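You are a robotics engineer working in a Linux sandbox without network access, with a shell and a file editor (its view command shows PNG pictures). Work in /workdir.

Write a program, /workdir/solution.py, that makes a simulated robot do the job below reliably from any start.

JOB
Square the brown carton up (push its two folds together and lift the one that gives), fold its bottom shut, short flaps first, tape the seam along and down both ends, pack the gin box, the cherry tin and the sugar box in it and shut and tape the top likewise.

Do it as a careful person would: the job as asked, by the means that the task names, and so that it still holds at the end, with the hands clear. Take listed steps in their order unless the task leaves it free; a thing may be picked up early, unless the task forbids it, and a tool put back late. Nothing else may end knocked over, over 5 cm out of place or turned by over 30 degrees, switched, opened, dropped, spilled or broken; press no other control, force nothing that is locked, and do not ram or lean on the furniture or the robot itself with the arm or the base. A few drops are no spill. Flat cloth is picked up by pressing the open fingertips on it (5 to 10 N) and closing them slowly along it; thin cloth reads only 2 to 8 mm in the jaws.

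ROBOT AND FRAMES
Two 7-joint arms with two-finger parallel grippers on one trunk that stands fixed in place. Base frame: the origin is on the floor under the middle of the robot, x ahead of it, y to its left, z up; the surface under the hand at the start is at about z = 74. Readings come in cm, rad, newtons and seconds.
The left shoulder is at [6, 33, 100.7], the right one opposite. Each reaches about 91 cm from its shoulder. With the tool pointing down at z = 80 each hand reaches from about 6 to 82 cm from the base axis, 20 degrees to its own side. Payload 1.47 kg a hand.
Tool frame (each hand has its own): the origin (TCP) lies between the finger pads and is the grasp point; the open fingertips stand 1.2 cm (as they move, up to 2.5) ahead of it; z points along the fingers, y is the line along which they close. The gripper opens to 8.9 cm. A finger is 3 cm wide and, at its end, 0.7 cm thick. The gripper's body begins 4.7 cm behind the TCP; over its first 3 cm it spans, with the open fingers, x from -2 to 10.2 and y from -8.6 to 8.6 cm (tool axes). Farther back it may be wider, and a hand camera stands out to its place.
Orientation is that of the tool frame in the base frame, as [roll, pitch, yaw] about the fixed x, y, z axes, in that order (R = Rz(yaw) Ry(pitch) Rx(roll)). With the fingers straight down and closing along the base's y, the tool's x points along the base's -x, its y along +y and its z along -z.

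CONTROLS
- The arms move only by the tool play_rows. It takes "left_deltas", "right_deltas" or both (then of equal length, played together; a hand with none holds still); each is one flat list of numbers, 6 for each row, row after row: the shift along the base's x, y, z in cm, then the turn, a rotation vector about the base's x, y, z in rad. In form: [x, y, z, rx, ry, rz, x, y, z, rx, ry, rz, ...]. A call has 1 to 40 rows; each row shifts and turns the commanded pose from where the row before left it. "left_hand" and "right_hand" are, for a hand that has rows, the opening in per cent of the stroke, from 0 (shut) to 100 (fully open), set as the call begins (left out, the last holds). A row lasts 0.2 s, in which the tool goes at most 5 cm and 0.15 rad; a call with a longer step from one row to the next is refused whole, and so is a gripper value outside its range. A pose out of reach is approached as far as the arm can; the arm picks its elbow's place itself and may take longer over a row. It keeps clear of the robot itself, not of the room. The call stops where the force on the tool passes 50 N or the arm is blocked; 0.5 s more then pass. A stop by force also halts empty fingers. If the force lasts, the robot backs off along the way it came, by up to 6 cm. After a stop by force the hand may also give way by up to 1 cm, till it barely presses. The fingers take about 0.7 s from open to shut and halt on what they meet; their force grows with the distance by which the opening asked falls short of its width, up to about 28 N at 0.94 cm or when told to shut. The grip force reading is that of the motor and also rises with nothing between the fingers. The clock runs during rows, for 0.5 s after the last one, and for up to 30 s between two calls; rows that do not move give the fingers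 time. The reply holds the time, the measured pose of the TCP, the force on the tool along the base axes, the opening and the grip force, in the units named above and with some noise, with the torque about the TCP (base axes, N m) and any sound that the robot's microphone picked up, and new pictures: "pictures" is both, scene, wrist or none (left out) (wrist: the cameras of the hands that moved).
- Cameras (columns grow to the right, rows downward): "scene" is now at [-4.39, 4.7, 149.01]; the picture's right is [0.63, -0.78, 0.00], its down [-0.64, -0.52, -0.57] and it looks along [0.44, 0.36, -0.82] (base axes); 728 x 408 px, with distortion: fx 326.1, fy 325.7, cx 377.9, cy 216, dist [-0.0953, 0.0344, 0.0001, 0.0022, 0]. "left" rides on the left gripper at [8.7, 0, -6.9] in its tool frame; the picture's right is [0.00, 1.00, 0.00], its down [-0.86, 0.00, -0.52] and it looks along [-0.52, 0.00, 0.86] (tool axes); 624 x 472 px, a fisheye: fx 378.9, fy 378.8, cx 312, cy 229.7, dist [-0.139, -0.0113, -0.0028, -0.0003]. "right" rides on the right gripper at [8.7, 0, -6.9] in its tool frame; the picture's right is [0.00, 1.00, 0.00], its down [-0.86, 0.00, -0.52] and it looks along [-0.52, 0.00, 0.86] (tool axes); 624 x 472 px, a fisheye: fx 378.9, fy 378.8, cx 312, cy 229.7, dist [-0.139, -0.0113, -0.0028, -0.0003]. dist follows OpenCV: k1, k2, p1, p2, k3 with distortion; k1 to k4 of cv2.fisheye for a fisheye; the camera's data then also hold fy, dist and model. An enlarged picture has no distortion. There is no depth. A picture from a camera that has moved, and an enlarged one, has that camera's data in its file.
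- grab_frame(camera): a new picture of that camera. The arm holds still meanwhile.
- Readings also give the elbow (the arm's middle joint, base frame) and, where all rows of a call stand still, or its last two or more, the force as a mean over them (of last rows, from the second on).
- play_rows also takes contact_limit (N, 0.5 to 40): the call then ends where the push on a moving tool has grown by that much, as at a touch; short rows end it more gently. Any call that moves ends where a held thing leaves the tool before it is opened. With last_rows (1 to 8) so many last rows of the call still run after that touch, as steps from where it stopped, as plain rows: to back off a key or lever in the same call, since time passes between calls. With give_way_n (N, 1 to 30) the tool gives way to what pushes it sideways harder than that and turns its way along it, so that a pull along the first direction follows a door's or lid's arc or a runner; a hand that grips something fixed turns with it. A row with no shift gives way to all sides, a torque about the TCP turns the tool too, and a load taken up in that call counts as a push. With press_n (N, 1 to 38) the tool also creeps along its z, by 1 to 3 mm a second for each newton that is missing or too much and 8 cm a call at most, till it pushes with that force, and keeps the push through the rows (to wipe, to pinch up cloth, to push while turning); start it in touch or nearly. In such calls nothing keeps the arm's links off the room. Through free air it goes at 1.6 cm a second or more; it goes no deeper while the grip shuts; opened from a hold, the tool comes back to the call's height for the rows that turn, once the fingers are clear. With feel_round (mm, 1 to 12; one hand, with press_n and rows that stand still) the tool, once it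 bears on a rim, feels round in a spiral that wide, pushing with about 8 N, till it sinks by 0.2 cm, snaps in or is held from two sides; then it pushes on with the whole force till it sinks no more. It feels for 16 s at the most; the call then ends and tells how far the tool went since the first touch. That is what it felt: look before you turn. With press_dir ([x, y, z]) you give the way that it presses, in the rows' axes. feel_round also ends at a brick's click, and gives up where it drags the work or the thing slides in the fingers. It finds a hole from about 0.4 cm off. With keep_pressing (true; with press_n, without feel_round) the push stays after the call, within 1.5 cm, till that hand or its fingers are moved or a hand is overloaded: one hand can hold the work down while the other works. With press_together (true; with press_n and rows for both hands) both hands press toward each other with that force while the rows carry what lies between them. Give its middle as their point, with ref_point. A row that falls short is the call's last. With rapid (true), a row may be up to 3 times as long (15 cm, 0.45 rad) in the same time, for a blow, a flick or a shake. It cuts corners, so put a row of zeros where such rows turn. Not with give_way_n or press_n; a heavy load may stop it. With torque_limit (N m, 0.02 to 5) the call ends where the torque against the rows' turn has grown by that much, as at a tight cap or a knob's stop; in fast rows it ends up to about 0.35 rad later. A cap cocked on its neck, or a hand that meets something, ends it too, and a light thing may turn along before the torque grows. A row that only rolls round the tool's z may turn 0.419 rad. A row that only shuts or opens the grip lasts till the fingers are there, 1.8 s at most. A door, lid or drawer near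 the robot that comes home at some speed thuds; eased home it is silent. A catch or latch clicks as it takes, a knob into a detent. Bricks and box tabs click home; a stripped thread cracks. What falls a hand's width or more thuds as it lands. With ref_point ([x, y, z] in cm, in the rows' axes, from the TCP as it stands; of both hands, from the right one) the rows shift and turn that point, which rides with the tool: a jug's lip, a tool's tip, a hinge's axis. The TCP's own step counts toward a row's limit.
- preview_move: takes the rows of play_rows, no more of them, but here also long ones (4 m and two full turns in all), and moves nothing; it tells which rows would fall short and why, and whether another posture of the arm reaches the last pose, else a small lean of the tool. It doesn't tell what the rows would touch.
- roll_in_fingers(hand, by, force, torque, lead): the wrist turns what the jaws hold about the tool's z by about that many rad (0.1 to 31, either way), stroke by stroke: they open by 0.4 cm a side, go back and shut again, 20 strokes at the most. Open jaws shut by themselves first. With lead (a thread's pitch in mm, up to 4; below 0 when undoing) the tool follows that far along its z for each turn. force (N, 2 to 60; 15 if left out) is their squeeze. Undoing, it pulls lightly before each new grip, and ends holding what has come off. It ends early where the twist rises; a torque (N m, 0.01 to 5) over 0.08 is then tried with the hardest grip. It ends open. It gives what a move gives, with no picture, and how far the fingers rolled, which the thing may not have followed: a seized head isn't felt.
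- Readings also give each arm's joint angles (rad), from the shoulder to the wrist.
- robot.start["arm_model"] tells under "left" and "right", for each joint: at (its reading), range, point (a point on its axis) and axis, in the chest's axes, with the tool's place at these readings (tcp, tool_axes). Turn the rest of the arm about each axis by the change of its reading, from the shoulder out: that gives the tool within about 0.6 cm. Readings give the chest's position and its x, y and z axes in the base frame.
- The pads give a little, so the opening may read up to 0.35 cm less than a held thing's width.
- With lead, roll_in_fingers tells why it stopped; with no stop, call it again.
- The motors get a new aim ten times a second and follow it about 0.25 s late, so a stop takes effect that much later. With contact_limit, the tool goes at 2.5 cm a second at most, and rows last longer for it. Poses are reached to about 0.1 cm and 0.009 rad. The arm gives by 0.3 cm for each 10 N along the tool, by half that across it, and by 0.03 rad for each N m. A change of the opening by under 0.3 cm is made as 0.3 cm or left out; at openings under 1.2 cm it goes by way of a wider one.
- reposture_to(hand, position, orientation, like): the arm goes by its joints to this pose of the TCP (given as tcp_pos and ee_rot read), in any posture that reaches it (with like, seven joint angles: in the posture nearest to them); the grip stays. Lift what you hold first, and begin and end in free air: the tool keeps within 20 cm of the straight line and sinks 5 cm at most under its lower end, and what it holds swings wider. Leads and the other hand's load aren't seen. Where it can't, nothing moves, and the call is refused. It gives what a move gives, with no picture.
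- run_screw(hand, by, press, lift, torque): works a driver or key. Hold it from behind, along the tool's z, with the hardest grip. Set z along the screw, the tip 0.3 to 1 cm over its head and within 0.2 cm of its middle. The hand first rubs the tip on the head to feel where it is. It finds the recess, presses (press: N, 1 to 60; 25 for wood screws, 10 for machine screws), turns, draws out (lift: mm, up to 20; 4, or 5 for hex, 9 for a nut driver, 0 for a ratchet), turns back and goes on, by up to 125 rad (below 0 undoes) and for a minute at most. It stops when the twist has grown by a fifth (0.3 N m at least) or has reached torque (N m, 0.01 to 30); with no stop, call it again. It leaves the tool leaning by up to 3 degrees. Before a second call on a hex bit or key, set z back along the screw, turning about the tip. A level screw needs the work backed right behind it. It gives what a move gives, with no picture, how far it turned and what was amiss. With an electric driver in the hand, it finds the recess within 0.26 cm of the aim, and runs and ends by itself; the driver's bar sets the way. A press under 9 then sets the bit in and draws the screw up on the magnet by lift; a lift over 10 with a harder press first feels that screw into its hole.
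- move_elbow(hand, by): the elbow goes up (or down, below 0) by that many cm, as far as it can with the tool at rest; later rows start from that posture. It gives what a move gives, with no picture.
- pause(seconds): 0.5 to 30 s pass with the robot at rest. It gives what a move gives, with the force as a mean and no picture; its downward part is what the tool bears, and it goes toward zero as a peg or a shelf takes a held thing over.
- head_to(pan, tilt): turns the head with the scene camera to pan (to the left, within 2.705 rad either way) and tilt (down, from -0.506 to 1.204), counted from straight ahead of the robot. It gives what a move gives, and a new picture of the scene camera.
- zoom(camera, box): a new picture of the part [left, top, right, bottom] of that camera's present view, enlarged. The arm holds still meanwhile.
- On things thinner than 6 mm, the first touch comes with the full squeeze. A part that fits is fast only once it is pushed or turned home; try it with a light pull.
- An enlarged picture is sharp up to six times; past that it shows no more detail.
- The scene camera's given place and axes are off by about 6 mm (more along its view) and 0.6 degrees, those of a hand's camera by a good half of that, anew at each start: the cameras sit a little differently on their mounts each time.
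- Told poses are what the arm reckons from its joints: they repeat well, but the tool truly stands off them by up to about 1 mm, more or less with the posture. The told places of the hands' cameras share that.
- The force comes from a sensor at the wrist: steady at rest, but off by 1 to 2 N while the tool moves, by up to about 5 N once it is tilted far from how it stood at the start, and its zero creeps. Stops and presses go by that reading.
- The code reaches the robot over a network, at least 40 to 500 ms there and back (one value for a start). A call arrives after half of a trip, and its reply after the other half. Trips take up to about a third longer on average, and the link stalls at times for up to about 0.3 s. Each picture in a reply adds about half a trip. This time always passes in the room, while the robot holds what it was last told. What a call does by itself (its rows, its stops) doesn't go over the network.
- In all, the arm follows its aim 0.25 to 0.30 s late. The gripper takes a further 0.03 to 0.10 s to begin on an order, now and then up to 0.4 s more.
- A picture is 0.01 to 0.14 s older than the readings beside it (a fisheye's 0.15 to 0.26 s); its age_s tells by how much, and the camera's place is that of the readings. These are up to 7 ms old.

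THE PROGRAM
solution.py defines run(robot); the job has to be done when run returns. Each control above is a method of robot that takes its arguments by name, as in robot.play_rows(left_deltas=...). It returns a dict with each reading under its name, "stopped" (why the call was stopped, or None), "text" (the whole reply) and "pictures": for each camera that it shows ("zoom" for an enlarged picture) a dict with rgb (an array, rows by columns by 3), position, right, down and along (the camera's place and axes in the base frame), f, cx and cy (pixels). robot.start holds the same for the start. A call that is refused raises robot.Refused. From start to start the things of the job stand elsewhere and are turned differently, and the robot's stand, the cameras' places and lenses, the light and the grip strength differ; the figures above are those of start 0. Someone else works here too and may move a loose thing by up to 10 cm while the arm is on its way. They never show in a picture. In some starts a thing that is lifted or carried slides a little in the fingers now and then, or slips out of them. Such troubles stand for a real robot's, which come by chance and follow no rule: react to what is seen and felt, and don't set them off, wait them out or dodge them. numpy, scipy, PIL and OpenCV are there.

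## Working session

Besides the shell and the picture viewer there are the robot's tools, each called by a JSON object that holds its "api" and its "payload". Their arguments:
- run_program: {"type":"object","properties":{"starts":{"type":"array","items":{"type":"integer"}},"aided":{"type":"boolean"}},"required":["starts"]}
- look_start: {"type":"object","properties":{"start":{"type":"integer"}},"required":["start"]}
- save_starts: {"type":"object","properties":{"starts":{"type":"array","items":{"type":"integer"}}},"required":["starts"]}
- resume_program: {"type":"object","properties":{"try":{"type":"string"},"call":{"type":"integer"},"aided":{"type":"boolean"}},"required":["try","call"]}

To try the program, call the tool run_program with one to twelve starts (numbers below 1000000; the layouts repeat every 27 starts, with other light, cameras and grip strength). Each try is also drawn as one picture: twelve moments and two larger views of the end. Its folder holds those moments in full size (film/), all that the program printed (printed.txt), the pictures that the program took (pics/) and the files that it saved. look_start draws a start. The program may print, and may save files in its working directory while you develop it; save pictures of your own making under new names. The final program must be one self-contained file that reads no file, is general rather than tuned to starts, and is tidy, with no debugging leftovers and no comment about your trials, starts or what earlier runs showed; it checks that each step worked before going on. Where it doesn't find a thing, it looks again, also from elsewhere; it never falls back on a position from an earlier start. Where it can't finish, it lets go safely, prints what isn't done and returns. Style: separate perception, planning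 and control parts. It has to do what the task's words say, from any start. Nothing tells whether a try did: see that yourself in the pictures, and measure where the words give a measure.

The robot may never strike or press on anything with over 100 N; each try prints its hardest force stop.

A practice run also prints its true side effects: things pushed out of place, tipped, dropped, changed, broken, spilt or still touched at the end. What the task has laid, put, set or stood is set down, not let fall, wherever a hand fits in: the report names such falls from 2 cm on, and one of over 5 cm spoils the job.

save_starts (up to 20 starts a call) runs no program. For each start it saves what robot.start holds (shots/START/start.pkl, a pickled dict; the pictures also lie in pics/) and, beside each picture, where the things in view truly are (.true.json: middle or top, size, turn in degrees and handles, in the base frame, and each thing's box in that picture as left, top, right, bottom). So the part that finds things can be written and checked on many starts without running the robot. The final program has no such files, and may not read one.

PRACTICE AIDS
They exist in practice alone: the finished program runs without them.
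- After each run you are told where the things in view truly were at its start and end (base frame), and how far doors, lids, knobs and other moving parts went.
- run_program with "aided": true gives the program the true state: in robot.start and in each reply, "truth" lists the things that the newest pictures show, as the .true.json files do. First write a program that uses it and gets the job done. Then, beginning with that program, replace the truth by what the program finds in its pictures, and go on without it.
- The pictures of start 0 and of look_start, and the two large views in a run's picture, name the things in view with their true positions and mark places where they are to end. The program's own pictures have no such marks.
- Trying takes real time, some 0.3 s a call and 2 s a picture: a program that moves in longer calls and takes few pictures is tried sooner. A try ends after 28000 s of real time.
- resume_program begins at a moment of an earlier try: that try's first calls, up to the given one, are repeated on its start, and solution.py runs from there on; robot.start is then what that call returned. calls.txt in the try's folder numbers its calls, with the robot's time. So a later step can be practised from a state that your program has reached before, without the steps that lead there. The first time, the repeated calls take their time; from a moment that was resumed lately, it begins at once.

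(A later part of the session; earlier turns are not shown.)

{"api": "run_program", "payload": {"starts": [0,4,5,7,14,12,26,25], "aided": true}}

```text
start 0: the program ran to its end; ended at 257 s after 136 calls; force stops 1, the hardest at 50 N; side effects: none; picture: runs/071_start0/film.png
truly, at the start (base frame, cm): brown carton middle [39.5, 23.5, 74.2], turned -70.0 degrees; gin box middle [53.4, 53.3, 75.7], turned -89.0 degrees; brown carton inside top [35.4, 21.9, 82.3], turned -70.0 degrees; cherry tin middle [39.7, 45.9, 76.0], turned -32.0 degrees; sugar box middle [62.4, 52.1, 75.7], turned -66.0 degrees; brown carton back wall middle [45.1, 8.5, 75.1], turned to 178.0 degrees (shut 90.0, open 0.0); brown carton back top flap middle [53.7, 11.7, 75.1], turned to 0.0 degrees (shut 90.0, open 0.0); brown carton back bottom flap middle [36.5, 5.3, 75.1], turned to 0.0 degrees (shut 90.0, open 0.0); brown carton left bottom flap middle [29.9, 24.2, 74.8], turned to 0.0 degrees (shut 90.0, open 0.0); brown carton left wall middle [38.1, 27.2, 74.8], turned to 2.0 degrees (shut 90.0, open 0.0); brown carton front top flap middle [48.1, 26.6, 74.2], turned to 0.0 degrees (shut 90.0, open 0.0); brown carton front bottom flap middle [31.0, 20.3, 74.2], turned to 0.0 degrees (shut 90.0, open 0.0); red tape gun middle [53.2, -12.4, 76.9], turned -11.0 degrees; brown carton left top flap middle [46.3, 30.3, 74.8], turned to 0.0 degrees (shut 90.0, open 0.0)
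truly, at the end (base frame, cm): brown carton middle [48.8, -2.4, 87.1], turned -6.0 degrees; gin box middle [53.4, 53.3, 75.7], turned -89.0 degrees; brown carton inside top [49.7, 5.8, 91.6], turned -6.0 degrees; cherry tin middle [39.7, 45.9, 76.0], turned -32.0 degrees; sugar box middle [62.4, 52.1, 75.7], turned -66.0 degrees; brown carton front bottom flap middle [49.2, 0.5, 95.0], turned to 46.0 degrees (shut 90.0, open 0.0); red tape gun middle [56.2, -10.1, 79.4], turned 21.0 degrees; brown carton right bottom flap middle [58.1, 5.0, 91.9], turned to 88.7 degrees (shut 90.0, open 0.0); brown carton front top flap middle [48.8, -2.3, 78.0], turned to 0.4 degrees (shut 90.0, open 0.0); brown carton left bottom flap middle [42.0, 6.5, 91.9], turned to 89.3 degrees (shut 90.0, open 0.0); brown carton right wall middle [62.2, 4.4, 87.1], turned to 87.6 degrees (shut 90.0, open 0.0); brown carton back bottom flap middle [51.0, 10.8, 95.0], turned to 47.3 degrees (shut 90.0, open 0.0); brown carton left wall middle [38.0, 7.1, 87.1], turned to 87.6 degrees (shut 90.0, open 0.0); bar caddy middle [57.4, -36.5, 76.9], turned -90.0 degrees; brown carton right top flap middle [62.2, 4.4, 78.4], turned to -0.0 degrees (shut 90.0, open 0.0); brown carton back wall middle [51.3, 13.8, 87.1], turned to 92.4 degrees (shut 90.0, open 0.0)
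truly, parts that move: brown carton back wall turns from 90 (shut) to 0 (open) degrees: 178 at the start, 45 to 178 on the way, 92.4 at the end; brown carton back top flap turns from 90 (shut) to 0 (open) degrees: 0 at the start, 0 to 0.8 on the way, 0.7 at the end; brown carton back bottom flap turns from 90 (shut) to 0 (open) degrees: 0 at the start, 0 to 90.1 on the way, 47.3 at the end; brown carton left bottom flap turns from 90 (shut) to 0 (open) degrees: 0 at the start, 0 to 152.5 on the way, 89.3 at the end; brown carton left wall turns from 90 (shut) to 0 (open) degrees: 2 at the start, 2 to 135 on the way, 87.6 at the end; brown carton front top flap turns from 90 (shut) to 0 (open) degrees: 0 at the start, 0 to 0.5 on the way, 0.4 at the end; brown carton front bottom flap turns from 90 (shut) to 0 (open) degrees: 0 at the start, -0.3 to 88.5 on the way, 46 at the end; brown carton left top flap turns from 90 (shut) to 0 (open) degrees: 0 at the start, 0 to 0 on the way, 0 at the end
Beginning a step anew: a move did not get to its end: stopped in row 15 (right hand): the force on the tool passed its limit at 50 N (the readings are from after the stop); the commanded pose is now t
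FAILED exp
END after 5 fold_long_flaps call 136 real 372

start 4: the program ran to its end; ended at 436 s after 220 calls; force stops 0; side effects: none; picture: runs/071_start4/film.png
truly, at the start (base frame, cm): brown carton middle [60.7, 13.1, 74.2], turned -116.0 degrees; gin box middle [64.6, 34.8, 75.7], turned 17.0 degrees; brown carton inside top [56.7, 15.1, 82.3], turned -116.0 degrees; cherry tin middle [65.5, 46.1, 76.0], turned 95.0 degrees; sugar box middle [44.1, 42.2, 75.7], turned 45.0 degrees; brown carton back bottom flap middle [45.5, 2.7, 75.1], turned to 0.0 degrees (shut 90.0, open 0.0); brown carton right bottom flap middle [44.1, -1.1, 74.5], turned to -0.0 degrees (shut 90.0, open 0.0); brown carton back wall middle [53.7, -1.3, 75.1], turned to 178.0 degrees (shut 90.0, open 0.0); brown carton back top flap middle [61.9, -5.2, 75.1], turned to 0.0 degrees (shut 90.0, open 0.0); brown carton front bottom flap middle [52.5, 17.1, 74.2], turned to 0.0 degrees (shut 90.0, open 0.0); brown carton left bottom flap middle [54.6, 20.6, 74.8], turned to 0.0 degrees (shut 90.0, open 0.0); brown carton left wall middle [62.4, 16.7, 74.8], turned to 2.0 degrees (shut 90.0, open 0.0); brown carton front top flap middle [68.9, 9.2, 74.2], turned to 0.0 degrees (shut 90.0, open 0.0); red tape gun middle [62.7, -20.4, 76.9], turned 10.0 degrees; brown carton left top flap middle [70.3, 12.9, 74.8], turned to 0.0 degrees (shut 90.0, open 0.0)
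truly, at the end (base frame, cm): brown carton middle [50.3, -2.3, 87.1], turned 1.0 degrees; gin box middle [64.6, 34.8, 75.7], turned 17.0 degrees; brown carton inside top [50.1, 5.9, 91.6], turned 1.0 degrees; cherry tin middle [65.5, 46.1, 76.0], turned 95.0 degrees; sugar box middle [44.1, 42.2, 75.7], turned 45.0 degrees; red tape gun middle [61.6, -21.2, 76.9], turned 1.0 degrees; brown carton front top flap middle [50.3, -2.3, 78.0], turned to 0.6 degrees (shut 90.0, open 0.0); brown carton front bottom flap middle [50.2, 0.7, 95.0], turned to 47.4 degrees (shut 90.0, open 0.0); bar caddy middle [67.4, -46.5, 76.9], turned -90.0 degrees; brown carton right bottom flap middle [58.6, 6.2, 91.9], turned to 89.1 degrees (shut 90.0, open 0.0); brown carton right wall middle [62.6, 6.2, 87.1], turned to 87.6 degrees (shut 90.0, open 0.0); brown carton right top flap middle [62.6, 6.1, 78.4], turned to -0.0 degrees (shut 90.0, open 0.0); brown carton left bottom flap middle [42.3, 5.5, 91.8], turned to 90.0 degrees (shut 90.0, open 0.0); brown carton left wall middle [38.3, 5.6, 87.1], turned to 87.6 degrees (shut 90.0, open 0.0); brown carton left top flap middle [38.3, 5.6, 78.4], turned to 0.0 degrees (shut 90.0, open 0.0); brown carton back bottom flap middle [50.7, 11.1, 95.0], turned to 47.2 degrees (shut 90.0, open 0.0)
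truly, parts that move: brown carton back bottom flap turns from 90 (shut) to 0 (open) degrees: 0 at the start, -0.6 to 90.2 on the way, 47.2 at the end; brown carton right bottom flap turns from 90 (shut) to 0 (open) degrees: -0 at the start, -0 to 150.1 on the way, 89.1 at the end; brown carton back wall turns from 90 (shut) to 0 (open) degrees: 178 at the start, 45 to 178 on the way, 92.4 at the end; brown carton back top flap turns from 90 (shut) to 0 (open) degrees: 0 at the start, 0 to 0.8 on the way, 0.5 at the end; brown carton front bottom flap turns from 90 (shut) to 0 (open) degrees: 0 at the start, -0.8 to 90.2 on the way, 47.4 at the end; brown carton left bottom flap turns from 90 (shut) to 0 (open) degrees: 0 at the start, 0 to 152.7 on the way, 90 at the end; brown carton left wall turns from 90 (shut) to 0 (open) degrees: 2 at the start, 2 to 135 on the way, 87.6 at the end; brown carton front top flap turns from 90 (shut) to 0 (open) degrees: 0 at the start, 0 to 0.6 on the way, 0.6 at the end
TRUE MOVE 138 red tape gun [ 66.2 -30.6  81.2] [ 59.4 -25.5  76.7] 15.0 176
TRUE MOVE 153 red tape gun [ 59.5 -25.5  76.8] [ 59.9 -24.4  76.9] 16.0 179
TRUE MOVE 154 red tape gun [ 59.9 -24.4  76.9] [ 60.5 -23.1  76.9] 16.0 179
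TRUE MOVE 155 red tape gun [ 60.5 -23.1  76.9] [ 61.1 -21.9  76.9] 16.0 180
TRUE MOVE 156 red tape gun [ 61.1 -21.9  76.9] [ 61.8 -20.7  76.9] 16.0 180
TRUE MOVE 157 red tape gun [ 61.8 -20.7  76.9] [ 62.4 -19.4  76.9] 16.0 180
END after 5 fold_long_flaps call 220 real 592

start 5: the program ran to its end; ended at 497 s after 226 calls; force stops 0; side effects: none; picture: runs/071_start5/film.png
truly, at the start (base frame, cm): brown carton middle [51.1, 7.3, 74.2], turned -78.0 degrees; gin box middle [66.4, 32.5, 75.7], turned 91.0 degrees; brown carton inside top [46.7, 6.4, 82.3], turned -78.0 degrees; cherry tin middle [50.6, 28.6, 76.0], turned 68.0 degrees; sugar box middle [50.4, 39.0, 75.7], turned -62.0 degrees; brown carton back bottom flap middle [45.5, -10.3, 75.1], turned to 0.0 degrees (shut 90.0, open 0.0); brown carton back wall middle [54.5, -8.3, 75.1], turned to 178.0 degrees (shut 90.0, open 0.0); brown carton front bottom flap middle [42.2, 5.4, 74.2], turned to 0.0 degrees (shut 90.0, open 0.0); brown carton left bottom flap middle [41.7, 9.4, 74.8], turned to 0.0 degrees (shut 90.0, open 0.0); brown carton left wall middle [50.2, 11.2, 74.8], turned to 2.0 degrees (shut 90.0, open 0.0); brown carton back top flap middle [63.4, -6.4, 75.1], turned to 0.0 degrees (shut 90.0, open 0.0); brown carton front top flap middle [60.0, 9.3, 74.2], turned to 0.0 degrees (shut 90.0, open 0.0); brown carton left top flap middle [58.8, 13.1, 74.8], turned to 0.0 degrees (shut 90.0, open 0.0); red tape gun middle [66.6, -25.7, 76.9], turned -17.0 degrees
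truly, at the end (base frame, cm): brown carton middle [50.1, -2.0, 87.1], turned 2.0 degrees; gin box middle [66.4, 32.5, 75.7], turned 91.0 degrees; brown carton inside top [49.8, 6.1, 91.6], turned 2.0 degrees; cherry tin middle [50.6, 28.6, 76.0], turned 68.0 degrees; sugar box middle [50.4, 39.0, 75.7], turned -62.0 degrees; red tape gun middle [66.7, -25.7, 76.9], turned -18.0 degrees; brown carton front top flap middle [50.1, -2.0, 78.0], turned to 0.5 degrees (shut 90.0, open 0.0); bar caddy middle [67.4, -51.5, 76.9], turned -90.0 degrees; brown carton front bottom flap middle [50.0, 1.0, 94.9], turned to 48.9 degrees (shut 90.0, open 0.0); brown carton right wall middle [62.3, 6.5, 87.1], turned to 88.1 degrees (shut 90.0, open 0.0); brown carton right bottom flap middle [58.2, 6.5, 91.9], turned to 88.6 degrees (shut 90.0, open 0.0); brown carton right top flap middle [62.3, 6.5, 78.4], turned to -0.0 degrees (shut 90.0, open 0.0); brown carton left bottom flap middle [42.0, 5.8, 91.8], turned to 90.6 degrees (shut 90.0, open 0.0); brown carton left wall middle [37.9, 5.8, 87.1], turned to 88.1 degrees (shut 90.0, open 0.0); brown carton back bottom flap middle [50.2, 11.3, 94.9], turned to 48.7 degrees (shut 90.0, open 0.0); brown carton left top flap middle [37.9, 5.8, 78.4], turned to 0.0 degrees (shut 90.0, open 0.0)
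truly, parts that move: brown carton back bottom flap turns from 90 (shut) to 0 (open) degrees: 0 at the start, 0 to 90.1 on the way, 48.7 at the end; brown carton back wall turns from 90 (shut) to 0 (open) degrees: 178 at the start, 45 to 178 on the way, 91.9 at the end; brown carton front bottom flap turns from 90 (shut) to 0 (open) degrees: 0 at the start, -0.1 to 90.3 on the way, 48.9 at the end; brown carton left bottom flap turns from 90 (shut) to 0 (open) degrees: 0 at the start, 0 to 152.5 on the way, 90.6 at the end; brown carton left wall turns from 90 (shut) to 0 (open) degrees: 2 at the start, 2 to 135 on the way, 88.1 at the end; brown carton back top flap turns from 90 (shut) to 0 (open) degrees: 0 at the start, 0 to 1.2 on the way, 1.1 at the end; brown carton front top flap turns from 90 (shut) to 0 (open) degrees: 0 at the start, 0 to 1 on the way, 0.5 at the end; brown carton left top flap turns from 90 (shut) to 0 (open) degrees: 0 at the start, 0 to 0 on the way, 0 at the end
TRUE MOVE 136 red tape gun [ 65.2 -31.6  78.6] [ 56.5 -30.6  76.7] 15.0 176
TRUE MOVE 151 red tape gun [ 56.7 -30.6  76.9] [ 58.1 -30.1  76.9] 15.0 180
TRUE MOVE 152 red tape gun [ 58.1 -30.1  76.9] [ 59.8 -29.4  76.9] 16.0 180
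TRUE MOVE 153 red tape gun [ 59.8 -29.4  76.9] [ 61.5 -28.8  76.9] 16.0 180
TRUE MOVE 154 red tape gun [ 61.5 -28.8  76.9] [ 63.  -28.2  76.9] 16.0 180
TRUE MOVE 155 red tape gun [ 63.  -28.2  76.9] [ 64.7 -27.6  76.9] 15.0 180
END after 5 fold_long_flaps call 226 real 671

start 7: the program ran to its end; ended at 254 s after 130 calls; force stops 0; side effects: none; picture: runs/071_start7/film.png
truly, at the start (base frame, cm): gin box middle [80.5, 38.7, 75.7], turned 42.0 degrees; brown carton inside top [57.3, 11.0, 82.3], turned -90.0 degrees; cherry tin middle [67.5, 36.5, 76.0], turned 156.0 degrees; sugar box middle [49.1, 28.2, 75.7], turned 99.0 degrees; brown carton back bottom flap middle [52.7, -5.0, 75.1], turned to 0.0 degrees (shut 90.0, open 0.0); brown carton front bottom flap middle [52.7, 11.0, 74.2], turned to 0.0 degrees (shut 90.0, open 0.0); brown carton back wall middle [61.8, -5.0, 75.1], turned to 178.0 degrees (shut 90.0, open 0.0); brown carton left bottom flap middle [53.1, 15.0, 74.8], turned to 0.0 degrees (shut 90.0, open 0.0); brown carton left wall middle [61.8, 15.0, 74.8], turned to 2.0 degrees (shut 90.0, open 0.0); brown carton back top flap middle [70.9, -5.0, 75.1], turned to 0.0 degrees (shut 90.0, open 0.0); brown carton front top flap middle [70.9, 11.0, 74.2], turned to 0.0 degrees (shut 90.0, open 0.0); brown carton left top flap middle [70.5, 15.0, 74.8], turned to 0.0 degrees (shut 90.0, open 0.0)
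truly, at the end (base frame, cm): brown carton middle [53.4, -4.0, 87.1], turned -3.0 degrees; gin box middle [80.5, 38.7, 75.7], turned 42.0 degrees; brown carton inside top [53.8, 4.2, 91.6], turned -3.0 degrees; cherry tin middle [67.5, 36.5, 76.0], turned 156.0 degrees; sugar box middle [49.1, 28.2, 75.7], turned 99.0 degrees; red tape gun middle [63.4, -35.5, 81.4], turned 82.0 degrees; bar caddy middle [72.4, -51.5, 76.9], turned -90.0 degrees; brown carton front top flap middle [53.4, -3.9, 78.0], turned to 0.5 degrees (shut 90.0, open 0.0); brown carton front bottom flap middle [53.5, -1.0, 95.0], turned to 47.1 degrees (shut 90.0, open 0.0); brown carton right wall middle [66.3, 3.6, 87.1], turned to 87.7 degrees (shut 90.0, open 0.0); brown carton right bottom flap middle [62.2, 3.9, 91.9], turned to 88.7 degrees (shut 90.0, open 0.0); brown carton right top flap middle [66.3, 3.5, 78.4], turned to -0.0 degrees (shut 90.0, open 0.0); brown carton left bottom flap middle [46.0, 4.5, 91.9], turned to 88.9 degrees (shut 90.0, open 0.0); brown carton left wall middle [41.9, 4.8, 87.1], turned to 87.7 degrees (shut 90.0, open 0.0); brown carton back bottom flap middle [54.7, 9.4, 95.0], turned to 47.3 degrees (shut 90.0, open 0.0); brown carton left top flap middle [41.9, 4.8, 78.4], turned to 0.0 degrees (shut 90.0, open 0.0)
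truly, parts that move: brown carton back bottom flap turns from 90 (shut) to 0 (open) degrees: 0 at the start, 0 to 90 on the way, 47.3 at the end; brown carton front bottom flap turns from 90 (shut) to 0 (open) degrees: 0 at the start, 0 to 89.9 on the way, 47.1 at the end; brown carton back wall turns from 90 (shut) to 0 (open) degrees: 178 at the start, 45 to 178 on the way, 92.3 at the end; brown carton left bottom flap turns from 90 (shut) to 0 (open) degrees: 0 at the start, 0 to 150.8 on the way, 88.9 at the end; brown carton left wall turns from 90 (shut) to 0 (open) degrees: 2 at the start, 2 to 135 on the way, 87.7 at the end; brown carton back top flap turns from 90 (shut) to 0 (open) degrees: 0 at the start, 0 to 0.8 on the way, 0.8 at the end; brown carton front top flap turns from 90 (shut) to 0 (open) degrees: 0 at the start, 0 to 0.9 on the way, 0.5 at the end; brown carton left top flap turns from 90 (shut) to 0 (open) degrees: 0 at the start, 0 to 0 on the way, 0 at the end
TRUE MOVE 126 red tape gun [ 62.8 -31.3  82.7] [ 63.6 -36.   81.7] 89.0 90
FAILED exp
END after 5 fold_long_flaps call 130 real 364

start 14: the program ran to its end; ended at 655 s after 315 calls; force stops 0; side effects: none; picture: runs/071_start14/film.png
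truly, at the start (base frame, cm): brown carton middle [61.2, 14.7, 74.2], turned -62.0 degrees; gin box middle [74.7, 40.0, 75.7], turned -42.0 degrees; brown carton inside top [57.3, 12.6, 82.3], turned -62.0 degrees; cherry tin middle [62.3, 44.8, 76.0], turned 44.0 degrees; sugar box middle [54.1, 35.9, 75.7], turned -90.0 degrees; brown carton back bottom flap middle [60.5, -3.7, 75.1], turned to 0.0 degrees (shut 90.0, open 0.0); brown carton front bottom flap middle [53.1, 10.5, 74.2], turned to 0.0 degrees (shut 90.0, open 0.0); brown carton left bottom flap middle [51.6, 14.2, 74.8], turned to 0.0 degrees (shut 90.0, open 0.0); brown carton back wall middle [68.6, 0.5, 75.1], turned to 178.0 degrees (shut 90.0, open 0.0); brown carton left wall middle [59.4, 18.3, 74.8], turned to 2.0 degrees (shut 90.0, open 0.0); red tape gun middle [69.9, -20.8, 76.9], turned 13.0 degrees; brown carton left top flap middle [67.1, 22.3, 74.8], turned to 0.0 degrees (shut 90.0, open 0.0); brown carton back top flap middle [76.7, 4.7, 75.1], turned to 0.0 degrees (shut 90.0, open 0.0); brown carton front top flap middle [69.3, 18.9, 74.2], turned to 0.0 degrees (shut 90.0, open 0.0)
truly, at the end (base frame, cm): brown carton middle [56.0, -8.4, 87.1], turned -18.0 degrees; gin box middle [74.7, 40.0, 75.7], turned -42.0 degrees; brown carton inside top [58.5, -0.6, 91.6], turned -18.0 degrees; cherry tin middle [62.3, 44.8, 76.0], turned 44.0 degrees; sugar box middle [54.1, 35.9, 75.7], turned -90.0 degrees; red tape gun middle [71.0, -21.4, 76.9], turned 13.0 degrees; brown carton right wall middle [70.4, -4.5, 87.1], turned to 87.6 degrees (shut 90.0, open 0.0); brown carton front top flap middle [56.0, -8.4, 78.0], turned to 0.3 degrees (shut 90.0, open 0.0); brown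 carton right bottom flap middle [66.6, -3.1, 91.8], turned to 89.7 degrees (shut 90.0, open 0.0); brown carton right top flap middle [70.4, -4.5, 78.4], turned to 0.1 degrees (shut 90.0, open 0.0); brown carton front bottom flap middle [56.9, -5.5, 94.9], turned to 48.0 degrees (shut 90.0, open 0.0); bar caddy middle [77.3, -48.7, 76.9], turned -86.0 degrees; brown carton back bottom flap middle [60.7, 4.0, 94.9], turned to 48.4 degrees (shut 90.0, open 0.0); brown carton left bottom flap middle [51.0, 1.6, 91.8], turned to 89.7 degrees (shut 90.0, open 0.0); brown carton back wall middle [61.6, 6.9, 87.1], turned to 92.4 degrees (shut 90.0, open 0.0); brown carton back top flap middle [61.6, 6.9, 78.0], turned to 0.4 degrees (shut 90.0, open 0.0)
truly, parts that move: brown carton back bottom flap turns from 90 (shut) to 0 (open) degrees: 0 at the start, 0 to 90 on the way, 48.4 at the end; brown carton front bottom flap turns from 90 (shut) to 0 (open) degrees: 0 at the start, -0.3 to 89.4 on the way, 48 at the end; brown carton left bottom flap turns from 90 (shut) to 0 (open) degrees: 0 at the start, 0 to 148.5 on the way, 89.7 at the end; brown carton back wall turns from 90 (shut) to 0 (open) degrees: 178 at the start, 45 to 178 on the way, 92.4 at the end; brown carton left wall turns from 90 (shut) to 0 (open) degrees: 2 at the start, 2 to 135 on the way, 87.6 at the end; brown carton left top flap turns from 90 (shut) to 0 (open) degrees: 0 at the start, -0.2 to 0 on the way, -0.1 at the end; brown carton back top flap turns from 90 (shut) to 0 (open) degrees: 0 at the start, 0 to 1 on the way, 0.4 at the end; brown carton front top flap turns from 90 (shut) to 0 (open) degrees: 0 at the start, -1.8 to 0.3 on the way, 0.3 at the end
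TRUE MOVE 138 red tape gun [ 65.2 -30.7  79.8] [ 56.  -25.7  76.8] 21.0 175
The posture was refused right [ 0.04 -0.94 -0.01  2.18 -0.01  1.9  -0.24] [ 0.25 -0.45 -0.37  3.02 -0.59 -0.23  0.22]
The gun has to swing [ 1.47 -0.53 -0.92  2.25  2.09 -0.65 -2.25]
The posture was refused right [ 1.47 -0.53 -0.92  2.25  2.09 -0.65 -2.25] [ 0.38  0.46 -0.87  1.66  1.23  1.76  0.07]
Beginning a step anew: a move was refused: it found no way there; nothing moved.
TRUE MOVE 190 red tape gun [ 60.9 -28.7  82.4] [ 58.3 -30.7  81.6] 31.0 90
Beginning a step anew: the tape gun is not between the fingers.
Beginning a step anew: the tape gun is not between the fingers.
TRUE MOVE 233 red tape gun [ 58.7 -30.5  81.7] [ 58.9 -29.5  81.7] 34.0 90
TRUE MOVE 236 red tape gun [ 58.9 -29.5  81.7] [ 59.2 -28.4  81.7] 40.0 90
TRUE MOVE 250 red tape gun [ 58.5 -27.5  81.6] [ 53.7 -29.1  78.2] 33.0 90
Beginning a step anew: the tape gun has not toppled.
TRUE MOVE 276 red tape gun [ 54.9 -30.1  79.1] [ 55.  -28.9  78.7] -20.0 43
END after 5 fold_long_flaps call 315 real 906

start 12: the program ran to its end; ended at 395 s after 224 calls; force stops 0; side effects: none; picture: runs/071_start12/film.png
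truly, at the start (base frame, cm): brown carton middle [52.2, 12.6, 74.2], turned -74.0 degrees; gin box middle [65.3, 41.5, 75.7], turned -49.0 degrees; brown carton inside top [47.9, 11.4, 82.3], turned -74.0 degrees; cherry tin middle [52.6, 45.6, 76.0], turned -25.0 degrees; sugar box middle [40.8, 34.6, 75.7], turned 135.0 degrees; brown carton back bottom flap middle [47.8, -5.3, 75.1], turned to 0.0 degrees (shut 90.0, open 0.0); brown carton front bottom flap middle [43.4, 10.1, 74.2], turned to 0.0 degrees (shut 90.0, open 0.0); brown carton left bottom flap middle [42.7, 14.1, 74.8], turned to 0.0 degrees (shut 90.0, open 0.0); brown carton back wall middle [56.6, -2.8, 75.1], turned to 178.0 degrees (shut 90.0, open 0.0); brown carton left wall middle [51.1, 16.5, 74.8], turned to 2.0 degrees (shut 90.0, open 0.0); brown carton back top flap middle [65.4, -0.3, 75.1], turned to 0.0 degrees (shut 90.0, open 0.0); brown carton front top flap middle [61.0, 15.1, 74.2], turned to 0.0 degrees (shut 90.0, open 0.0); brown carton left top flap middle [59.5, 18.9, 74.8], turned to 0.0 degrees (shut 90.0, open 0.0); red tape gun middle [58.4, -22.8, 76.9], turned -7.0 degrees; leaflet middle [87.3, 3.2, 87.3], turned -87.0 degrees
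truly, at the end (base frame, cm): brown carton middle [50.5, -2.3, 87.1], turned 2.0 degrees; gin box middle [65.3, 41.5, 75.7], turned -49.0 degrees; brown carton inside top [50.2, 5.9, 91.6], turned 2.0 degrees; cherry tin middle [52.6, 45.6, 76.0], turned -25.0 degrees; sugar box middle [40.8, 34.6, 75.7], turned 135.0 degrees; red tape gun middle [57.5, -20.6, 76.9], turned 1.0 degrees; brown carton front top flap middle [50.5, -2.2, 78.0], turned to 0.5 degrees (shut 90.0, open 0.0); brown carton front bottom flap middle [50.4, 0.7, 95.0], turned to 47.2 degrees (shut 90.0, open 0.0); bar caddy middle [62.4, -46.5, 76.9], turned -90.0 degrees; brown carton right bottom flap middle [58.6, 6.3, 91.9], turned to 88.6 degrees (shut 90.0, open 0.0); brown carton left bottom flap middle [42.4, 5.5, 91.9], turned to 89.4 degrees (shut 90.0, open 0.0); brown carton right wall middle [62.7, 6.3, 87.1], turned to 88.0 degrees (shut 90.0, open 0.0); brown carton right top flap middle [62.7, 6.2, 78.4], turned to -0.0 degrees (shut 90.0, open 0.0); brown carton left wall middle [38.3, 5.6, 87.1], turned to 88.0 degrees (shut 90.0, open 0.0); brown carton left top flap middle [38.3, 5.6, 78.4], turned to 0.0 degrees (shut 90.0, open 0.0); brown carton back bottom flap middle [50.6, 11.1, 95.0], turned to 46.3 degrees (shut 90.0, open 0.0)
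truly, parts that move: brown carton back bottom flap turns from 90 (shut) to 0 (open) degrees: 0 at the start, 0 to 89.4 on the way, 46.3 at the end; brown carton front bottom flap turns from 90 (shut) to 0 (open) degrees: 0 at the start, -0.1 to 90.2 on the way, 47.2 at the end; brown carton left bottom flap turns from 90 (shut) to 0 (open) degrees: 0 at the start, 0 to 151.9 on the way, 89.4 at the end; brown carton back wall turns from 90 (shut) to 0 (open) degrees: 178 at the start, 45 to 178 on the way, 92 at the end; brown carton left wall turns from 90 (shut) to 0 (open) degrees: 2 at the start, 2 to 135 on the way, 88 at the end; brown carton back top flap turns from 90 (shut) to 0 (open) degrees: 0 at the start, -0.1 to 0.8 on the way, 0.7 at the end; brown carton front top flap turns from 90 (shut) to 0 (open) degrees: 0 at the start, 0 to 0.5 on the way, 0.5 at the end; brown carton left top flap turns from 90 (shut) to 0 (open) degrees: 0 at the start, 0 to 0 on the way, 0 at the end
TRUE MOVE 155 red tape gun [ 60.3 -30.6  81.9] [ 58.9 -25.9  76.7] 23.0 176
TRUE MOVE 173 red tape gun [ 59.2 -24.5  76.9] [ 59.3 -23.5  76.9] 24.0 180
END after 5 fold_long_flaps call 224 real 545

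start 26: the program ran to its end; ended at 590 s after 262 calls; force stops 1, the hardest at 50 N; side effects: none; picture: runs/071_start26/film.png
truly, at the start (base frame, cm): gin box middle [71.9, 44.2, 75.7], turned 48.0 degrees; brown carton inside top [50.5, 20.4, 82.3], turned -101.0 degrees; cherry tin middle [60.6, 45.9, 76.0], turned 19.0 degrees; sugar box middle [43.3, 44.1, 75.7], turned -117.0 degrees; brown carton back bottom flap middle [42.9, 5.6, 75.1], turned to 0.0 degrees (shut 90.0, open 0.0); brown carton back wall middle [51.8, 3.9, 75.1], turned to 178.0 degrees (shut 90.0, open 0.0); brown carton front bottom flap middle [45.9, 21.3, 74.2], turned to 0.0 degrees (shut 90.0, open 0.0); brown carton back top flap middle [60.8, 2.1, 75.1], turned to 0.0 degrees (shut 90.0, open 0.0); brown carton left bottom flap middle [47.1, 25.2, 74.8], turned to 0.0 degrees (shut 90.0, open 0.0); brown carton left wall middle [55.7, 23.5, 74.8], turned to 2.0 degrees (shut 90.0, open 0.0); brown carton front top flap middle [63.9, 17.8, 74.2], turned to 0.0 degrees (shut 90.0, open 0.0); brown carton left top flap middle [64.2, 21.8, 74.8], turned to 0.0 degrees (shut 90.0, open 0.0); red tape gun middle [56.7, -21.8, 76.9], turned -2.0 degrees
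truly, at the end (base frame, cm): brown carton middle [50.2, -2.3, 87.1], turned 1.0 degrees; gin box middle [71.9, 44.2, 75.7], turned 48.0 degrees; brown carton inside top [50.1, 5.9, 91.6], turned 1.0 degrees; cherry tin middle [60.6, 45.9, 76.0], turned 19.0 degrees; sugar box middle [43.3, 44.1, 75.7], turned -117.0 degrees; red tape gun middle [57.0, -21.7, 76.9], turned -2.0 degrees; brown carton front top flap middle [50.2, -2.2, 78.0], turned to 0.8 degrees (shut 90.0, open 0.0); brown carton front bottom flap middle [50.2, 0.8, 94.9], turned to 49.2 degrees (shut 90.0, open 0.0); bar caddy middle [62.4, -46.5, 76.9], turned -90.0 degrees; brown carton right bottom flap middle [58.5, 6.2, 91.8], turned to 90.4 degrees (shut 90.0, open 0.0); brown carton left bottom flap middle [42.3, 5.6, 91.8], turned to 90.0 degrees (shut 90.0, open 0.0); brown carton right wall middle [62.6, 6.1, 87.1], turned to 87.6 degrees (shut 90.0, open 0.0); brown carton left wall middle [38.2, 5.7, 87.1], turned to 87.6 degrees (shut 90.0, open 0.0); brown carton right top flap middle [62.6, 6.1, 78.4], turned to -0.0 degrees (shut 90.0, open 0.0); brown carton left top flap middle [38.2, 5.7, 78.4], turned to 0.0 degrees (shut 90.0, open 0.0); brown carton back bottom flap middle [50.6, 11.0, 94.9], turned to 49.4 degrees (shut 90.0, open 0.0)
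truly, parts that move: brown carton back bottom flap turns from 90 (shut) to 0 (open) degrees: 0 at the start, 0 to 90.3 on the way, 49.4 at the end; brown carton back wall turns from 90 (shut) to 0 (open) degrees: 178 at the start, 45 to 178 on the way, 92.4 at the end; brown carton front bottom flap turns from 90 (shut) to 0 (open) degrees: 0 at the start, 0 to 90.3 on the way, 49.2 at the end; brown carton back top flap turns from 90 (shut) to 0 (open) degrees: 0 at the start, 0 to 1.8 on the way, 0.7 at the end; brown carton left bottom flap turns from 90 (shut) to 0 (open) degrees: 0 at the start, 0 to 151 on the way, 90 at the end; brown carton left wall turns from 90 (shut) to 0 (open) degrees: 2 at the start, 2 to 135 on the way, 87.6 at the end; brown carton front top flap turns from 90 (shut) to 0 (open) degrees: 0 at the start, 0 to 0.8 on the way, 0.8 at the end; brown carton left top flap turns from 90 (shut) to 0 (open) degrees: 0 at the start, 0 to 0 on the way, 0 at the end
TRUE MOVE 138 red tape gun [ 58.7 -30.4  81.7] [ 51.9 -25.   76.7] 18.0 176
Beginning a step anew: the tape gun is not under the fingers.
Beginning a step anew: a move did not get to its end: stopped in row 6 (right hand): the force on the tool passed its limit at 50 N (the readings are from after the stop); the commanded pose is now th
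TRUE MOVE 190 red tape gun [ 57.7 -27.7  80.1] [ 58.1 -26.5  80.2] 158.0 87
TRUE MOVE 191 red tape gun [ 58.1 -26.5  80.2] [ 57.6 -24.1  78.9] 173.0 90
TRUE MOVE 202 red tape gun [ 57.2 -23.7  78.9] [ 57.3 -22.7  79.3] 169.0 79
TRUE MOVE 208 red tape gun [ 57.3 -22.6  79.3] [ 57.4 -21.5  79.4] 164.0 66
TRUE MOVE 210 red tape gun [ 57.4 -21.5  79.4] [ 56.3 -21.6  79.4] 165.0 65
TRUE MOVE 212 red tape gun [ 56.3 -21.6  79.4] [ 56.9 -14.9  76.9] 152.0 0
END after 5 fold_long_flaps call 262 real 792

start 25: the program ran to its end; ended at 265 s after 117 calls; force stops 0; side effects: kit taper is still touched; picture: runs/071_start25/film.png
truly, at the start (base frame, cm): brown carton middle [60.5, 14.4, 74.2], turned -91.0 degrees; gin box middle [84.0, 43.7, 75.7], turned 23.0 degrees; brown carton inside top [56.1, 14.5, 82.3], turned -91.0 degrees; cherry tin middle [71.9, 36.9, 76.0], turned -160.0 degrees; sugar box middle [61.1, 35.5, 75.7], turned -170.0 degrees; brown carton back bottom flap middle [51.1, -1.4, 75.1], turned to 0.0 degrees (shut 90.0, open 0.0); brown carton back wall middle [60.3, -1.6, 75.1], turned to 178.0 degrees (shut 90.0, open 0.0); brown carton front bottom flap middle [51.4, 14.5, 74.2], turned to 0.0 degrees (shut 90.0, open 0.0); brown carton back top flap middle [69.4, -1.8, 75.1], turned to 0.0 degrees (shut 90.0, open 0.0); brown carton left bottom flap middle [51.9, 18.5, 74.8], turned to 0.0 degrees (shut 90.0, open 0.0); brown carton left wall middle [60.6, 18.4, 74.8], turned to 2.0 degrees (shut 90.0, open 0.0); brown carton front top flap middle [69.7, 14.2, 74.2], turned to 0.0 degrees (shut 90.0, open 0.0); brown carton left top flap middle [69.4, 18.2, 74.8], turned to 0.0 degrees (shut 90.0, open 0.0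); red tape gun middle [73.2, -24.2, 76.9], turned -4.0 degrees
truly, at the end (base frame, cm): brown carton middle [57.2, -9.7, 87.1], turned -19.0 degrees; gin box middle [84.0, 43.7, 75.7], turned 23.0 degrees; brown carton inside top [59.9, -2.0, 91.6], turned -19.0 degrees; cherry tin middle [71.9, 36.9, 76.0], turned -160.0 degrees; sugar box middle [61.1, 35.5, 75.7], turned -170.0 degrees; red tape gun middle [62.3, -31.3, 81.5], turned 82.0 degrees; brown carton front top flap middle [57.2, -9.6, 78.0], turned to 1.1 degrees (shut 90.0, open 0.0); brown carton front bottom flap middle [58.2, -6.9, 94.9], turned to 47.9 degrees (shut 90.0, open 0.0); brown carton right wall middle [71.7, -6.1, 87.1], turned to 87.6 degrees (shut 90.0, open 0.0); brown carton right bottom flap middle [67.9, -4.6, 91.9], turned to 89.3 degrees (shut 90.0, open 0.0); brown carton right top flap middle [71.7, -6.1, 78.4], turned to -0.0 degrees (shut 90.0, open 0.0); bar caddy middle [77.4, -46.6, 76.9], turned -90.0 degrees; brown carton left bottom flap middle [52.5, 0.4, 91.9], turned to 89.4 degrees (shut 90.0, open 0.0); brown carton back bottom flap middle [62.2, 2.6, 94.9], turned to 48.5 degrees (shut 90.0, open 0.0); brown carton left wall middle [48.7, 1.9, 87.1], turned to 87.6 degrees (shut 90.0, open 0.0); brown carton left top flap middle [48.7, 1.9, 78.4], turned to 0.0 degrees (shut 90.0, open 0.0)
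truly, parts that move: brown carton back bottom flap turns from 90 (shut) to 0 (open) degrees: 0 at the start, 0 to 89.8 on the way, 48.5 at the end; brown carton back wall turns from 90 (shut) to 0 (open) degrees: 178 at the start, 45 to 178 on the way, 92.4 at the end; brown carton front bottom flap turns from 90 (shut) to 0 (open) degrees: 0 at the start, -0.2 to 89 on the way, 47.9 at the end; brown carton back top flap turns from 90 (shut) to 0 (open) degrees: 0 at the start, 0 to 0.5 on the way, 0.2 at the end; brown carton left bottom flap turns from 90 (shut) to 0 (open) degrees: 0 at the start, 0 to 149.5 on the way, 89.4 at the end; brown carton left wall turns from 90 (shut) to 0 (open) degrees: 2 at the start, 2 to 135 on the way, 87.6 at the end; brown carton front top flap turns from 90 (shut) to 0 (open) degrees: 0 at the start, 0 to 1.1 on the way, 1.1 at the end; brown carton left top flap turns from 90 (shut) to 0 (open) degrees: 0 at the start, 0 to 0 on the way, 0 at the end
The posture was refused right [-0.03 -0.94  0.01  2.18  0.01  1.9  -0.28] [-0.21  0.11  0.26  2.26 -1.63  0.11  1.7 ]
TRUE MOVE 113 red tape gun [ 62.3 -27.9  82.7] [ 63.  -31.7  81.5] 91.0 90
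FAILED exp
END after 5 fold_long_flaps call 117 real 349
```

```bash
cd /workdir; for s in 0 7 25; do echo "--- $s"; sed -n '/== flip/,$p' runs/071_start$s/log.txt | grep -v "^choose\|^ *\^\|~~\|^$\|Traceback" | cut -c1-170 | head -n 32; done
```

```text
--- 0
== flip
move gun (43.8 -12.8 -10.8) (47.5 -17.8 30.0) (1, 45, 0)
lifted t 249.6 | l [22.99, 31.99, 116.01] F[0.3, -0.1, 0.4] w0.0 | r [47.71, -13.67, 102.94] F[0.8, 0.0, -3.9] w2.19
  gun ([53.2, -12.9, 102.5], -11.0, 3, [[43.7, -12.9, 103.0]])
swung t 254.6 | l [22.99, 32.0, 116.01] F[0.4, -0.1, 0.3] w0.0 | r [49.57, -16.43, 102.95] F[0.4, -1.1, -4.0] w2.19
  gun ([51.7, -15.6, 97.9], 27.0, 92, [[47.2, -17.8, 106.0]])
STOP stopped in row 2 (right hand): the held thing left the tool; the commanded pose is now the measured one
at t 257.1 | l [22.99, 32.0, 116.01] F[0.5, 0.0, 0.2] w0.0 | r [49.67, -16.36, 98.23] F[0.7, -0.8, 0.0] w0.0
  File "solution.py", line 1947, in move_gun
    self.set_gun_down(lay['down'], 7.5 if after is ON_EDGE else 5.5)
  File "solution.py", line 1995, in set_gun_down
    hands.move(down, contact_limit=8)
  File "solution.py", line 1361, in move
    raise Trouble(f'a move did not get to its end: {stopped}')
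<run_path>.Trouble: a move did not get to its end: stopped in row 2 (right hand): the held thing left the tool; the commanded pose is now the measured one
FAILED exp
END after 5 fold_long_flaps call 136 real 372
--- 7
== flip
move gun (57.5 -28.2 -1.7) (58.0 -33.2 30.0) (1, 45, 0)
lifted t 219.1 | l [22.99, 31.98, 115.98] F[0.1, 0.2, -0.4] w0.0 | r [61.39, -28.37, 103.09] F[-0.4, -0.4, -3.7] w2.21
  gun ([66.7, -26.7, 102.6], -2.0, 3, [[57.3, -28.1, 103.0]])
swung t 224.0 | l [22.99, 31.99, 115.98] F[0.1, 0.3, -0.2] w0.0 | r [60.31, -31.67, 103.08] F[-0.7, -0.6, -4.2] w2.21
  gun ([62.5, -30.9, 98.0], 26.0, 92, [[57.9, -33.1, 106.1]])
laid t 231.7 | l [22.98, 31.99, 115.99] F[0.0, 0.1, -0.2] w0.0 | r [60.29, -31.77, 87.8] F[0.0, -1.4, -0.8] w2.21
  gun ([62.8, -31.3, 82.7], 29.0, 90, [[58.4, -33.7, 90.8]])
  gun ([62.8, -31.3, 82.7], 29.0, 90, [[58.4, -33.7, 90.8]])
on edge (58.0 -33.2 30.0) (58.6 -33.5 26.2) 0.86
variant 0 (135, -4, 0)
move gun (58.6 -33.5 26.2) (56.0 -32.2 0.0) (-1, 45, 0)
TRUE MOVE 126 red tape gun [ 62.8 -31.3  82.7] [ 63.6 -36.   81.7] 89.0 90
missed with 0.0
  File "solution.py", line 2414, in EXP
    job.move_gun(ON_EDGE,odd,[Spot(min(home.x+2,56),home.y+dy,yaw)],[(-1,45,0)]); job.park(); snap(job); job.things[GUN]=job.gun_home
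  File "solution.py", line 1941, in move_gun
    hands.take('right', GUN, loose_load(stance, gun, hands.aim['right']))
  File "solution.py", line 1391, in take
    raise Trouble(f'the {name} is not between the fingers')
<run_path>.Trouble: the tape gun is not between the fingers
FAILED exp
END after 5 fold_long_flaps call 130 real 364
--- 25
== flip
move gun (64.1 -25.3 -4.3) (58.0 -30.3 30.0) (1, 45, 0)
The posture was refused right [-0.03 -0.94  0.01  2.18  0.01  1.9  -0.28] [-0.21  0.11  0.26  2.26 -1.63  0.11  1.7 ]
lifted t 223.4 | l [23.0, 31.98, 115.99] F[0.1, 0.0, 0.0] w0.0 | r [67.97, -25.57, 102.9] F[-0.6, 1.0, -2.3] w2.2
  gun ([73.2, -24.2, 102.8], -4.0, 1, [[63.8, -25.2, 103.0]])
swung t 229.4 | l [22.99, 31.97, 116.0] F[-0.2, 0.0, -0.1] w0.0 | r [60.31, -28.75, 102.94] F[-0.4, 1.8, -0.9] w2.2
  gun ([62.2, -27.8, 98.0], 28.0, 91, [[57.8, -30.1, 106.1]])
laid t 238.4 | l [22.99, 31.98, 116.0] F[0.0, 0.1, 0.1] w0.0 | r [60.35, -28.76, 87.68] F[-0.6, 0.7, 3.1] w2.2
  gun ([62.3, -27.9, 82.7], 29.0, 90, [[58.0, -30.2, 90.8]])
  gun ([62.3, -27.9, 82.7], 29.0, 90, [[58.0, -30.2, 90.8]])
on edge (58.0 -30.3 30.0) (58.2 -30.2 25.7) 0.84
variant 0 (135, -4, 0)
move gun (58.2 -30.2 25.7) (56.0 -29.3 0.0) (-1, 45, 0)
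TRUE MOVE 113 red tape gun [ 62.3 -27.9  82.7] [ 63.  -31.7  81.5] 91.0 90
missed with 0.0
  File "solution.py", line 2414, in EXP
    job.move_gun(ON_EDGE,odd,[Spot(min(home.x+2,56),home.y+dy,yaw)],[(-1,45,0)]); job.park(); snap(job); job.things[GUN]=job.gun_home
  File "solution.py", line 1941, in move_gun
    hands.take('right', GUN, loose_load(stance, gun, hands.aim['right']))
  File "solution.py", line 1391, in take
    raise Trouble(f'the {name} is not between the fingers')
<run_path>.Trouble: the tape gun is not between the fingers
FAILED exp
END after 5 fold_long_flaps call 117 real 349
```

```bash
cd /workdir; for s in 14 26; do echo "--- $s"; sed -n '/== rescue/,$p' runs/071_start$s/log.txt | grep "^  gun\|^find\|^stances\|^Begin\|^shove\|^move gun\|TRUE\|^STOP\|^at\|^The\|^choose\|File" | cut -c1-150 | head -n 75; done
```

```text
--- 14
stances (0.64, 0.31) (0.36, -0.29) (0.26, -0.22)
find tape gun (47.4 -27.0 14.6) 0.64 True False False
choose [2.86]
choose [8.18]
move gun (47.4 -27.0 14.6) (58.0 -29.8 30.0) (-1, 45, 0)
The posture was refused right [ 0.04 -0.94 -0.01  2.18 -0.01  1.9  -0.24] [ 0.25 -0.45 -0.37  3.02 -0.59 -0.23  0.22]
  gun ([56.0, -26.5, 102.6], 14.0, 176, [[46.5, -27.1, 101.9]])
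The gun has to swing [ 1.47 -0.53 -0.92  2.25  2.09 -0.65 -2.25]
The posture was refused right [ 1.47 -0.53 -0.92  2.25  2.09 -0.65 -2.25] [ 0.38  0.46 -0.87  1.66  1.23  1.76  0.07]
Beginning a step anew: a move was refused: it found no way there; nothing moved.
  File "solution.py", line 1433, in reposture
  File "solution.py", line 1320, in call
  File "solution.py", line 1436, in reposture
  File "solution.py", line 1320, in call
stances (0.68, 0.45) (0.39, -0.2) (0.38, -0.04)
find tape gun (63.8 -24.0 10.8) 0.68 True False False
choose [3.93]
choose [8.18]
move gun (63.8 -24.0 10.8) (58.0 -29.8 30.0) (-1, 45, 0)
  gun ([72.3, -24.1, 102.7], 11.0, 176, [[62.8, -24.1, 102.1]])
  gun ([61.7, -27.7, 98.6], 24.0, 93, [[57.1, -29.6, 106.7]])
  gun ([60.9, -28.7, 82.4], 28.0, 90, [[55.3, -31.6, 89.5]])
TRUE MOVE 190 red tape gun [ 60.9 -28.7  82.4] [ 58.3 -30.7  81.6] 31.0 90
  gun ([58.7, -30.5, 81.7], 31.0, 90, [[52.1, -34.4, 87.4]])
stances (0.77, 1.9) (0.7, 1.68) (0.63, 0.94)
find tape gun (60.4 -43.2 62.2) 0.77 False False False
stances (0.77, 1.9) (0.7, 1.68) (0.63, 0.95)
find tape gun (60.3 -43.2 62.4) 0.77 False False False
choose [7.79]
choose [7.79]
move gun (60.3 -43.2 62.4) (58.0 -23.8 0.0) (1, 0, 0)
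Beginning a step anew: the tape gun is not between the fingers.
  File "solution.py", line 1941, in move_gun
  File "solution.py", line 1391, in take
stances (0.76, 1.89) (0.7, 1.68) (0.63, 0.94)
find tape gun (60.4 -43.1 61.9) 0.76 False False False
choose [7.79]
choose [7.79]
move gun (60.4 -43.1 61.9) (58.0 -23.8 0.0) (1, 0, 0)
Beginning a step anew: the tape gun is not between the fingers.
  File "solution.py", line 1941, in move_gun
  File "solution.py", line 1391, in take
stances (0.77, 1.9) (0.7, 1.69) (0.63, 0.94)
find tape gun (60.3 -43.2 62.3) 0.77 False False False
choose [8.03]
shove (60.3 -43.2 62.3) [4.05 8.04 0.  ] (8, 0)
  gun None
STOP stopped in row 4 (right hand): the force on the tool changed by as much as was asked; the commanded pose now lies on the row's line, as far along
at t 511.0 | l [23.0, 31.98, 116.0] F[0.2, -0.2, 0.5] w2.01 | r [66.37, -32.16, 81.51] F[0.4, -0.2, -0.4] w0.0
TRUE MOVE 233 red tape gun [ 58.7 -30.5  81.7] [ 58.9 -29.5  81.7] 34.0 90
TRUE MOVE 236 red tape gun [ 58.9 -29.5  81.7] [ 59.2 -28.4  81.7] 40.0 90
shoved t 530.9 | l [23.0, 31.98, 116.0] F[0.7, -0.4, 0.3] w2.01 | r [68.72, -27.22, 78.99] F[0.3, -0.3, -0.6] w0.0
  gun ([59.2, -27.5, 81.7], 49.0, 90, [[54.2, -33.3, 87.3]])
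TRUE MOVE 250 red tape gun [ 58.5 -27.5  81.6] [ 53.7 -29.1  78.2] 33.0 90
stances (0.74, 1.86) (0.78, 1.89) (0.52, 0.48)
find tape gun (46.5 -34.0 33.7) 0.78 False False True
Beginning a step anew: the tape gun has not toppled.
  File "solution.py", line 2015, in take_gun
  File "solution.py", line 1982, in set_gun_right
stances (0.75, 1.86) (0.78, 1.89) (0.62, 0.94)
find tape gun (46.5 -34.0 33.4) 0.78 False False True
choose [7.92]
shove (46.5 -34.0 33.4) [ 4.95 -7.52 -0.  ] (8, 0)
  gun None
STOP stopped in row 2 (right hand): the force on the tool changed by as much as was asked; the commanded pose now lies on the row's line, as far along
at t 565.1 | l [23.0, 31.98, 116.0] F[0.5, -0.4, 0.3] w2.01 | r [57.36, -27.24, 87.34] F[0.2, -0.5, -0.3] w0.0
TRUE MOVE 276 red tape gun [ 54.9 -30.1  79.1] [ 55.  -28.9  78.7] -20.0 43
shoved t 581.0 | l [23.0, 31.98, 116.0] F[0.5, -0.1, 0.4] w2.01 | r [62.12, -34.78, 85.88] F[0.3, 0.0, -0.7] w0.0
  gun ([55.0, -28.9, 78.7], -20.0, 43, [[45.8, -27.0, 77.0]])
stances (0.79, 1.73) (0.67, 1.4) (0.62, 0.88)
find tape gun (47.8 -27.7 -20.5) 0.79 False False False
--- 26
stances (0.82, 0.64) (0.4, -0.1) (0.25, -0.21)
find tape gun (41.8 -26.1 -162.9) 0.82 True False False
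choose [4.55]
shove (41.8 -26.1 -162.9) [8.54 2.84 0.  ] (8, 0)
  gun None
Beginning a step anew: the tape gun is not under the fingers.
  File "solution.py", line 1979, in set_gun_right
  File "solution.py", line 1967, in shove_gun
stances (0.81, 0.64) (0.38, -0.11) (0.26, -0.87)
find tape gun (41.8 -26.2 -163.1) 0.81 True False False
choose [4.81]
choose [7.39]
move gun (41.8 -26.2 -163.1) (51.5 -22.3 0.0) (-1, 0, 0)
  gun ([45.1, -26.8, 89.0], 19.0, 112, [[41.2, -26.3, 97.6]])
  gun ([48.8, -20.9, 88.8], -178.0, 112, [[52.2, -22.5, 97.5]])
STOP stopped in row 1 (right hand): the force on the tool changed by as much as was asked; the commanded pose now lies on the row's line, as far along
at t 393.2 | l [23.03, 32.02, 116.01] F[0.5, 0.0, 0.0] w2.0 | r [54.65, -22.46, 102.75] F[0.5, 0.3, -4.0] w2.2
  gun ([57.0, -27.8, 80.1], 149.0, 90, [[65.1, -32.6, 81.3]])
  gun ([57.0, -27.8, 80.1], 149.0, 90, [[65.1, -32.6, 81.3]])
choose [3.38]
choose [8.15]
move gun (51.5 -22.3 0.0) (51.5 -28.3 30.0) (-1, 45, 0)
STOP stopped in row 6 (right hand): the force on the tool passed its limit at 50 N (the readings are from after the stop); the commanded pose is now t
at t 407.9 | l [23.02, 32.04, 116.0] F[0.4, 0.1, 0.1] w2.0 | r [48.42, -22.38, 84.49] F[0.6, 0.5, -0.9] w5.47
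Beginning a step anew: a move did not get to its end: stopped in row 6 (right hand): the force on the tool passed its limit at 50 N (the readings are 
  File "solution.py", line 1938, in move_gun
  File "solution.py", line 1361, in move
stances (0.6, 0.62) (0.78, 0.82) (0.73, 0.55)
find tape gun (68.5 -32.6 158.5) 0.78 False False True
choose [7.66]
shove (68.5 -32.6 158.5) [ 3.3   8.37 -0.  ] (8, 0)
  gun None
STOP stopped in row 2 (right hand): the force on the tool changed by as much as was asked; the commanded pose now lies on the row's line, as far along
at t 439.6 | l [23.02, 32.03, 116.01] F[0.2, 0.2, -0.1] w2.0 | r [56.49, -28.19, 86.63] F[0.4, 0.1, 0.1] w0.0
TRUE MOVE 190 red tape gun [ 57.7 -27.7  80.1] [ 58.1 -26.5  80.2] 158.0 87
TRUE MOVE 191 red tape gun [ 58.1 -26.5  80.2] [ 57.6 -24.1  78.9] 173.0 90
TRUE MOVE 202 red tape gun [ 57.2 -23.7  78.9] [ 57.3 -22.7  79.3] 169.0 79
TRUE MOVE 208 red tape gun [ 57.3 -22.6  79.3] [ 57.4 -21.5  79.4] 164.0 66
shoved t 468.0 | l [23.02, 32.03, 116.01] F[0.3, 0.1, -0.1] w2.0 | r [59.81, -19.78, 83.79] F[1.4, 0.2, 2.7] w0.0
  gun ([57.4, -21.5, 79.4], 164.0, 66, [[66.6, -23.3, 77.7]])
TRUE MOVE 210 red tape gun [ 57.4 -21.5  79.4] [ 56.3 -21.6  79.4] 165.0 65
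TRUE MOVE 212 red tape gun [ 56.3 -21.6  79.4] [ 56.9 -14.9  76.9] 152.0 0
stances (0.92, 1.94) (0.68, 1.09) (0.02, -0.27)
find tape gun (65.8 -17.5 153.3) 0.92 False False False
choose [7.69]
choose [6.62]
move gun (65.8 -17.5 153.3) (51.5 -22.3 0.0) (1, 0, 0)
  gun ([56.9, -15.0, 102.7], 153.0, 1, [[66.0, -17.6, 102.9]])
  gun ([60.5, -20.6, 102.6], 0.0, 1, [[51.1, -22.3, 102.8]])
  gun ([60.5, -20.6, 76.9], 0.0, 0, [[51.2, -22.4, 76.9]])
  gun ([60.5, -20.6, 76.9], 0.0, 0, [[51.2, -22.4, 76.9]])
  gun ([57.0, -21.7, 76.9], -2.0, 0, [[47.6, -23.2, 76.9]])
```

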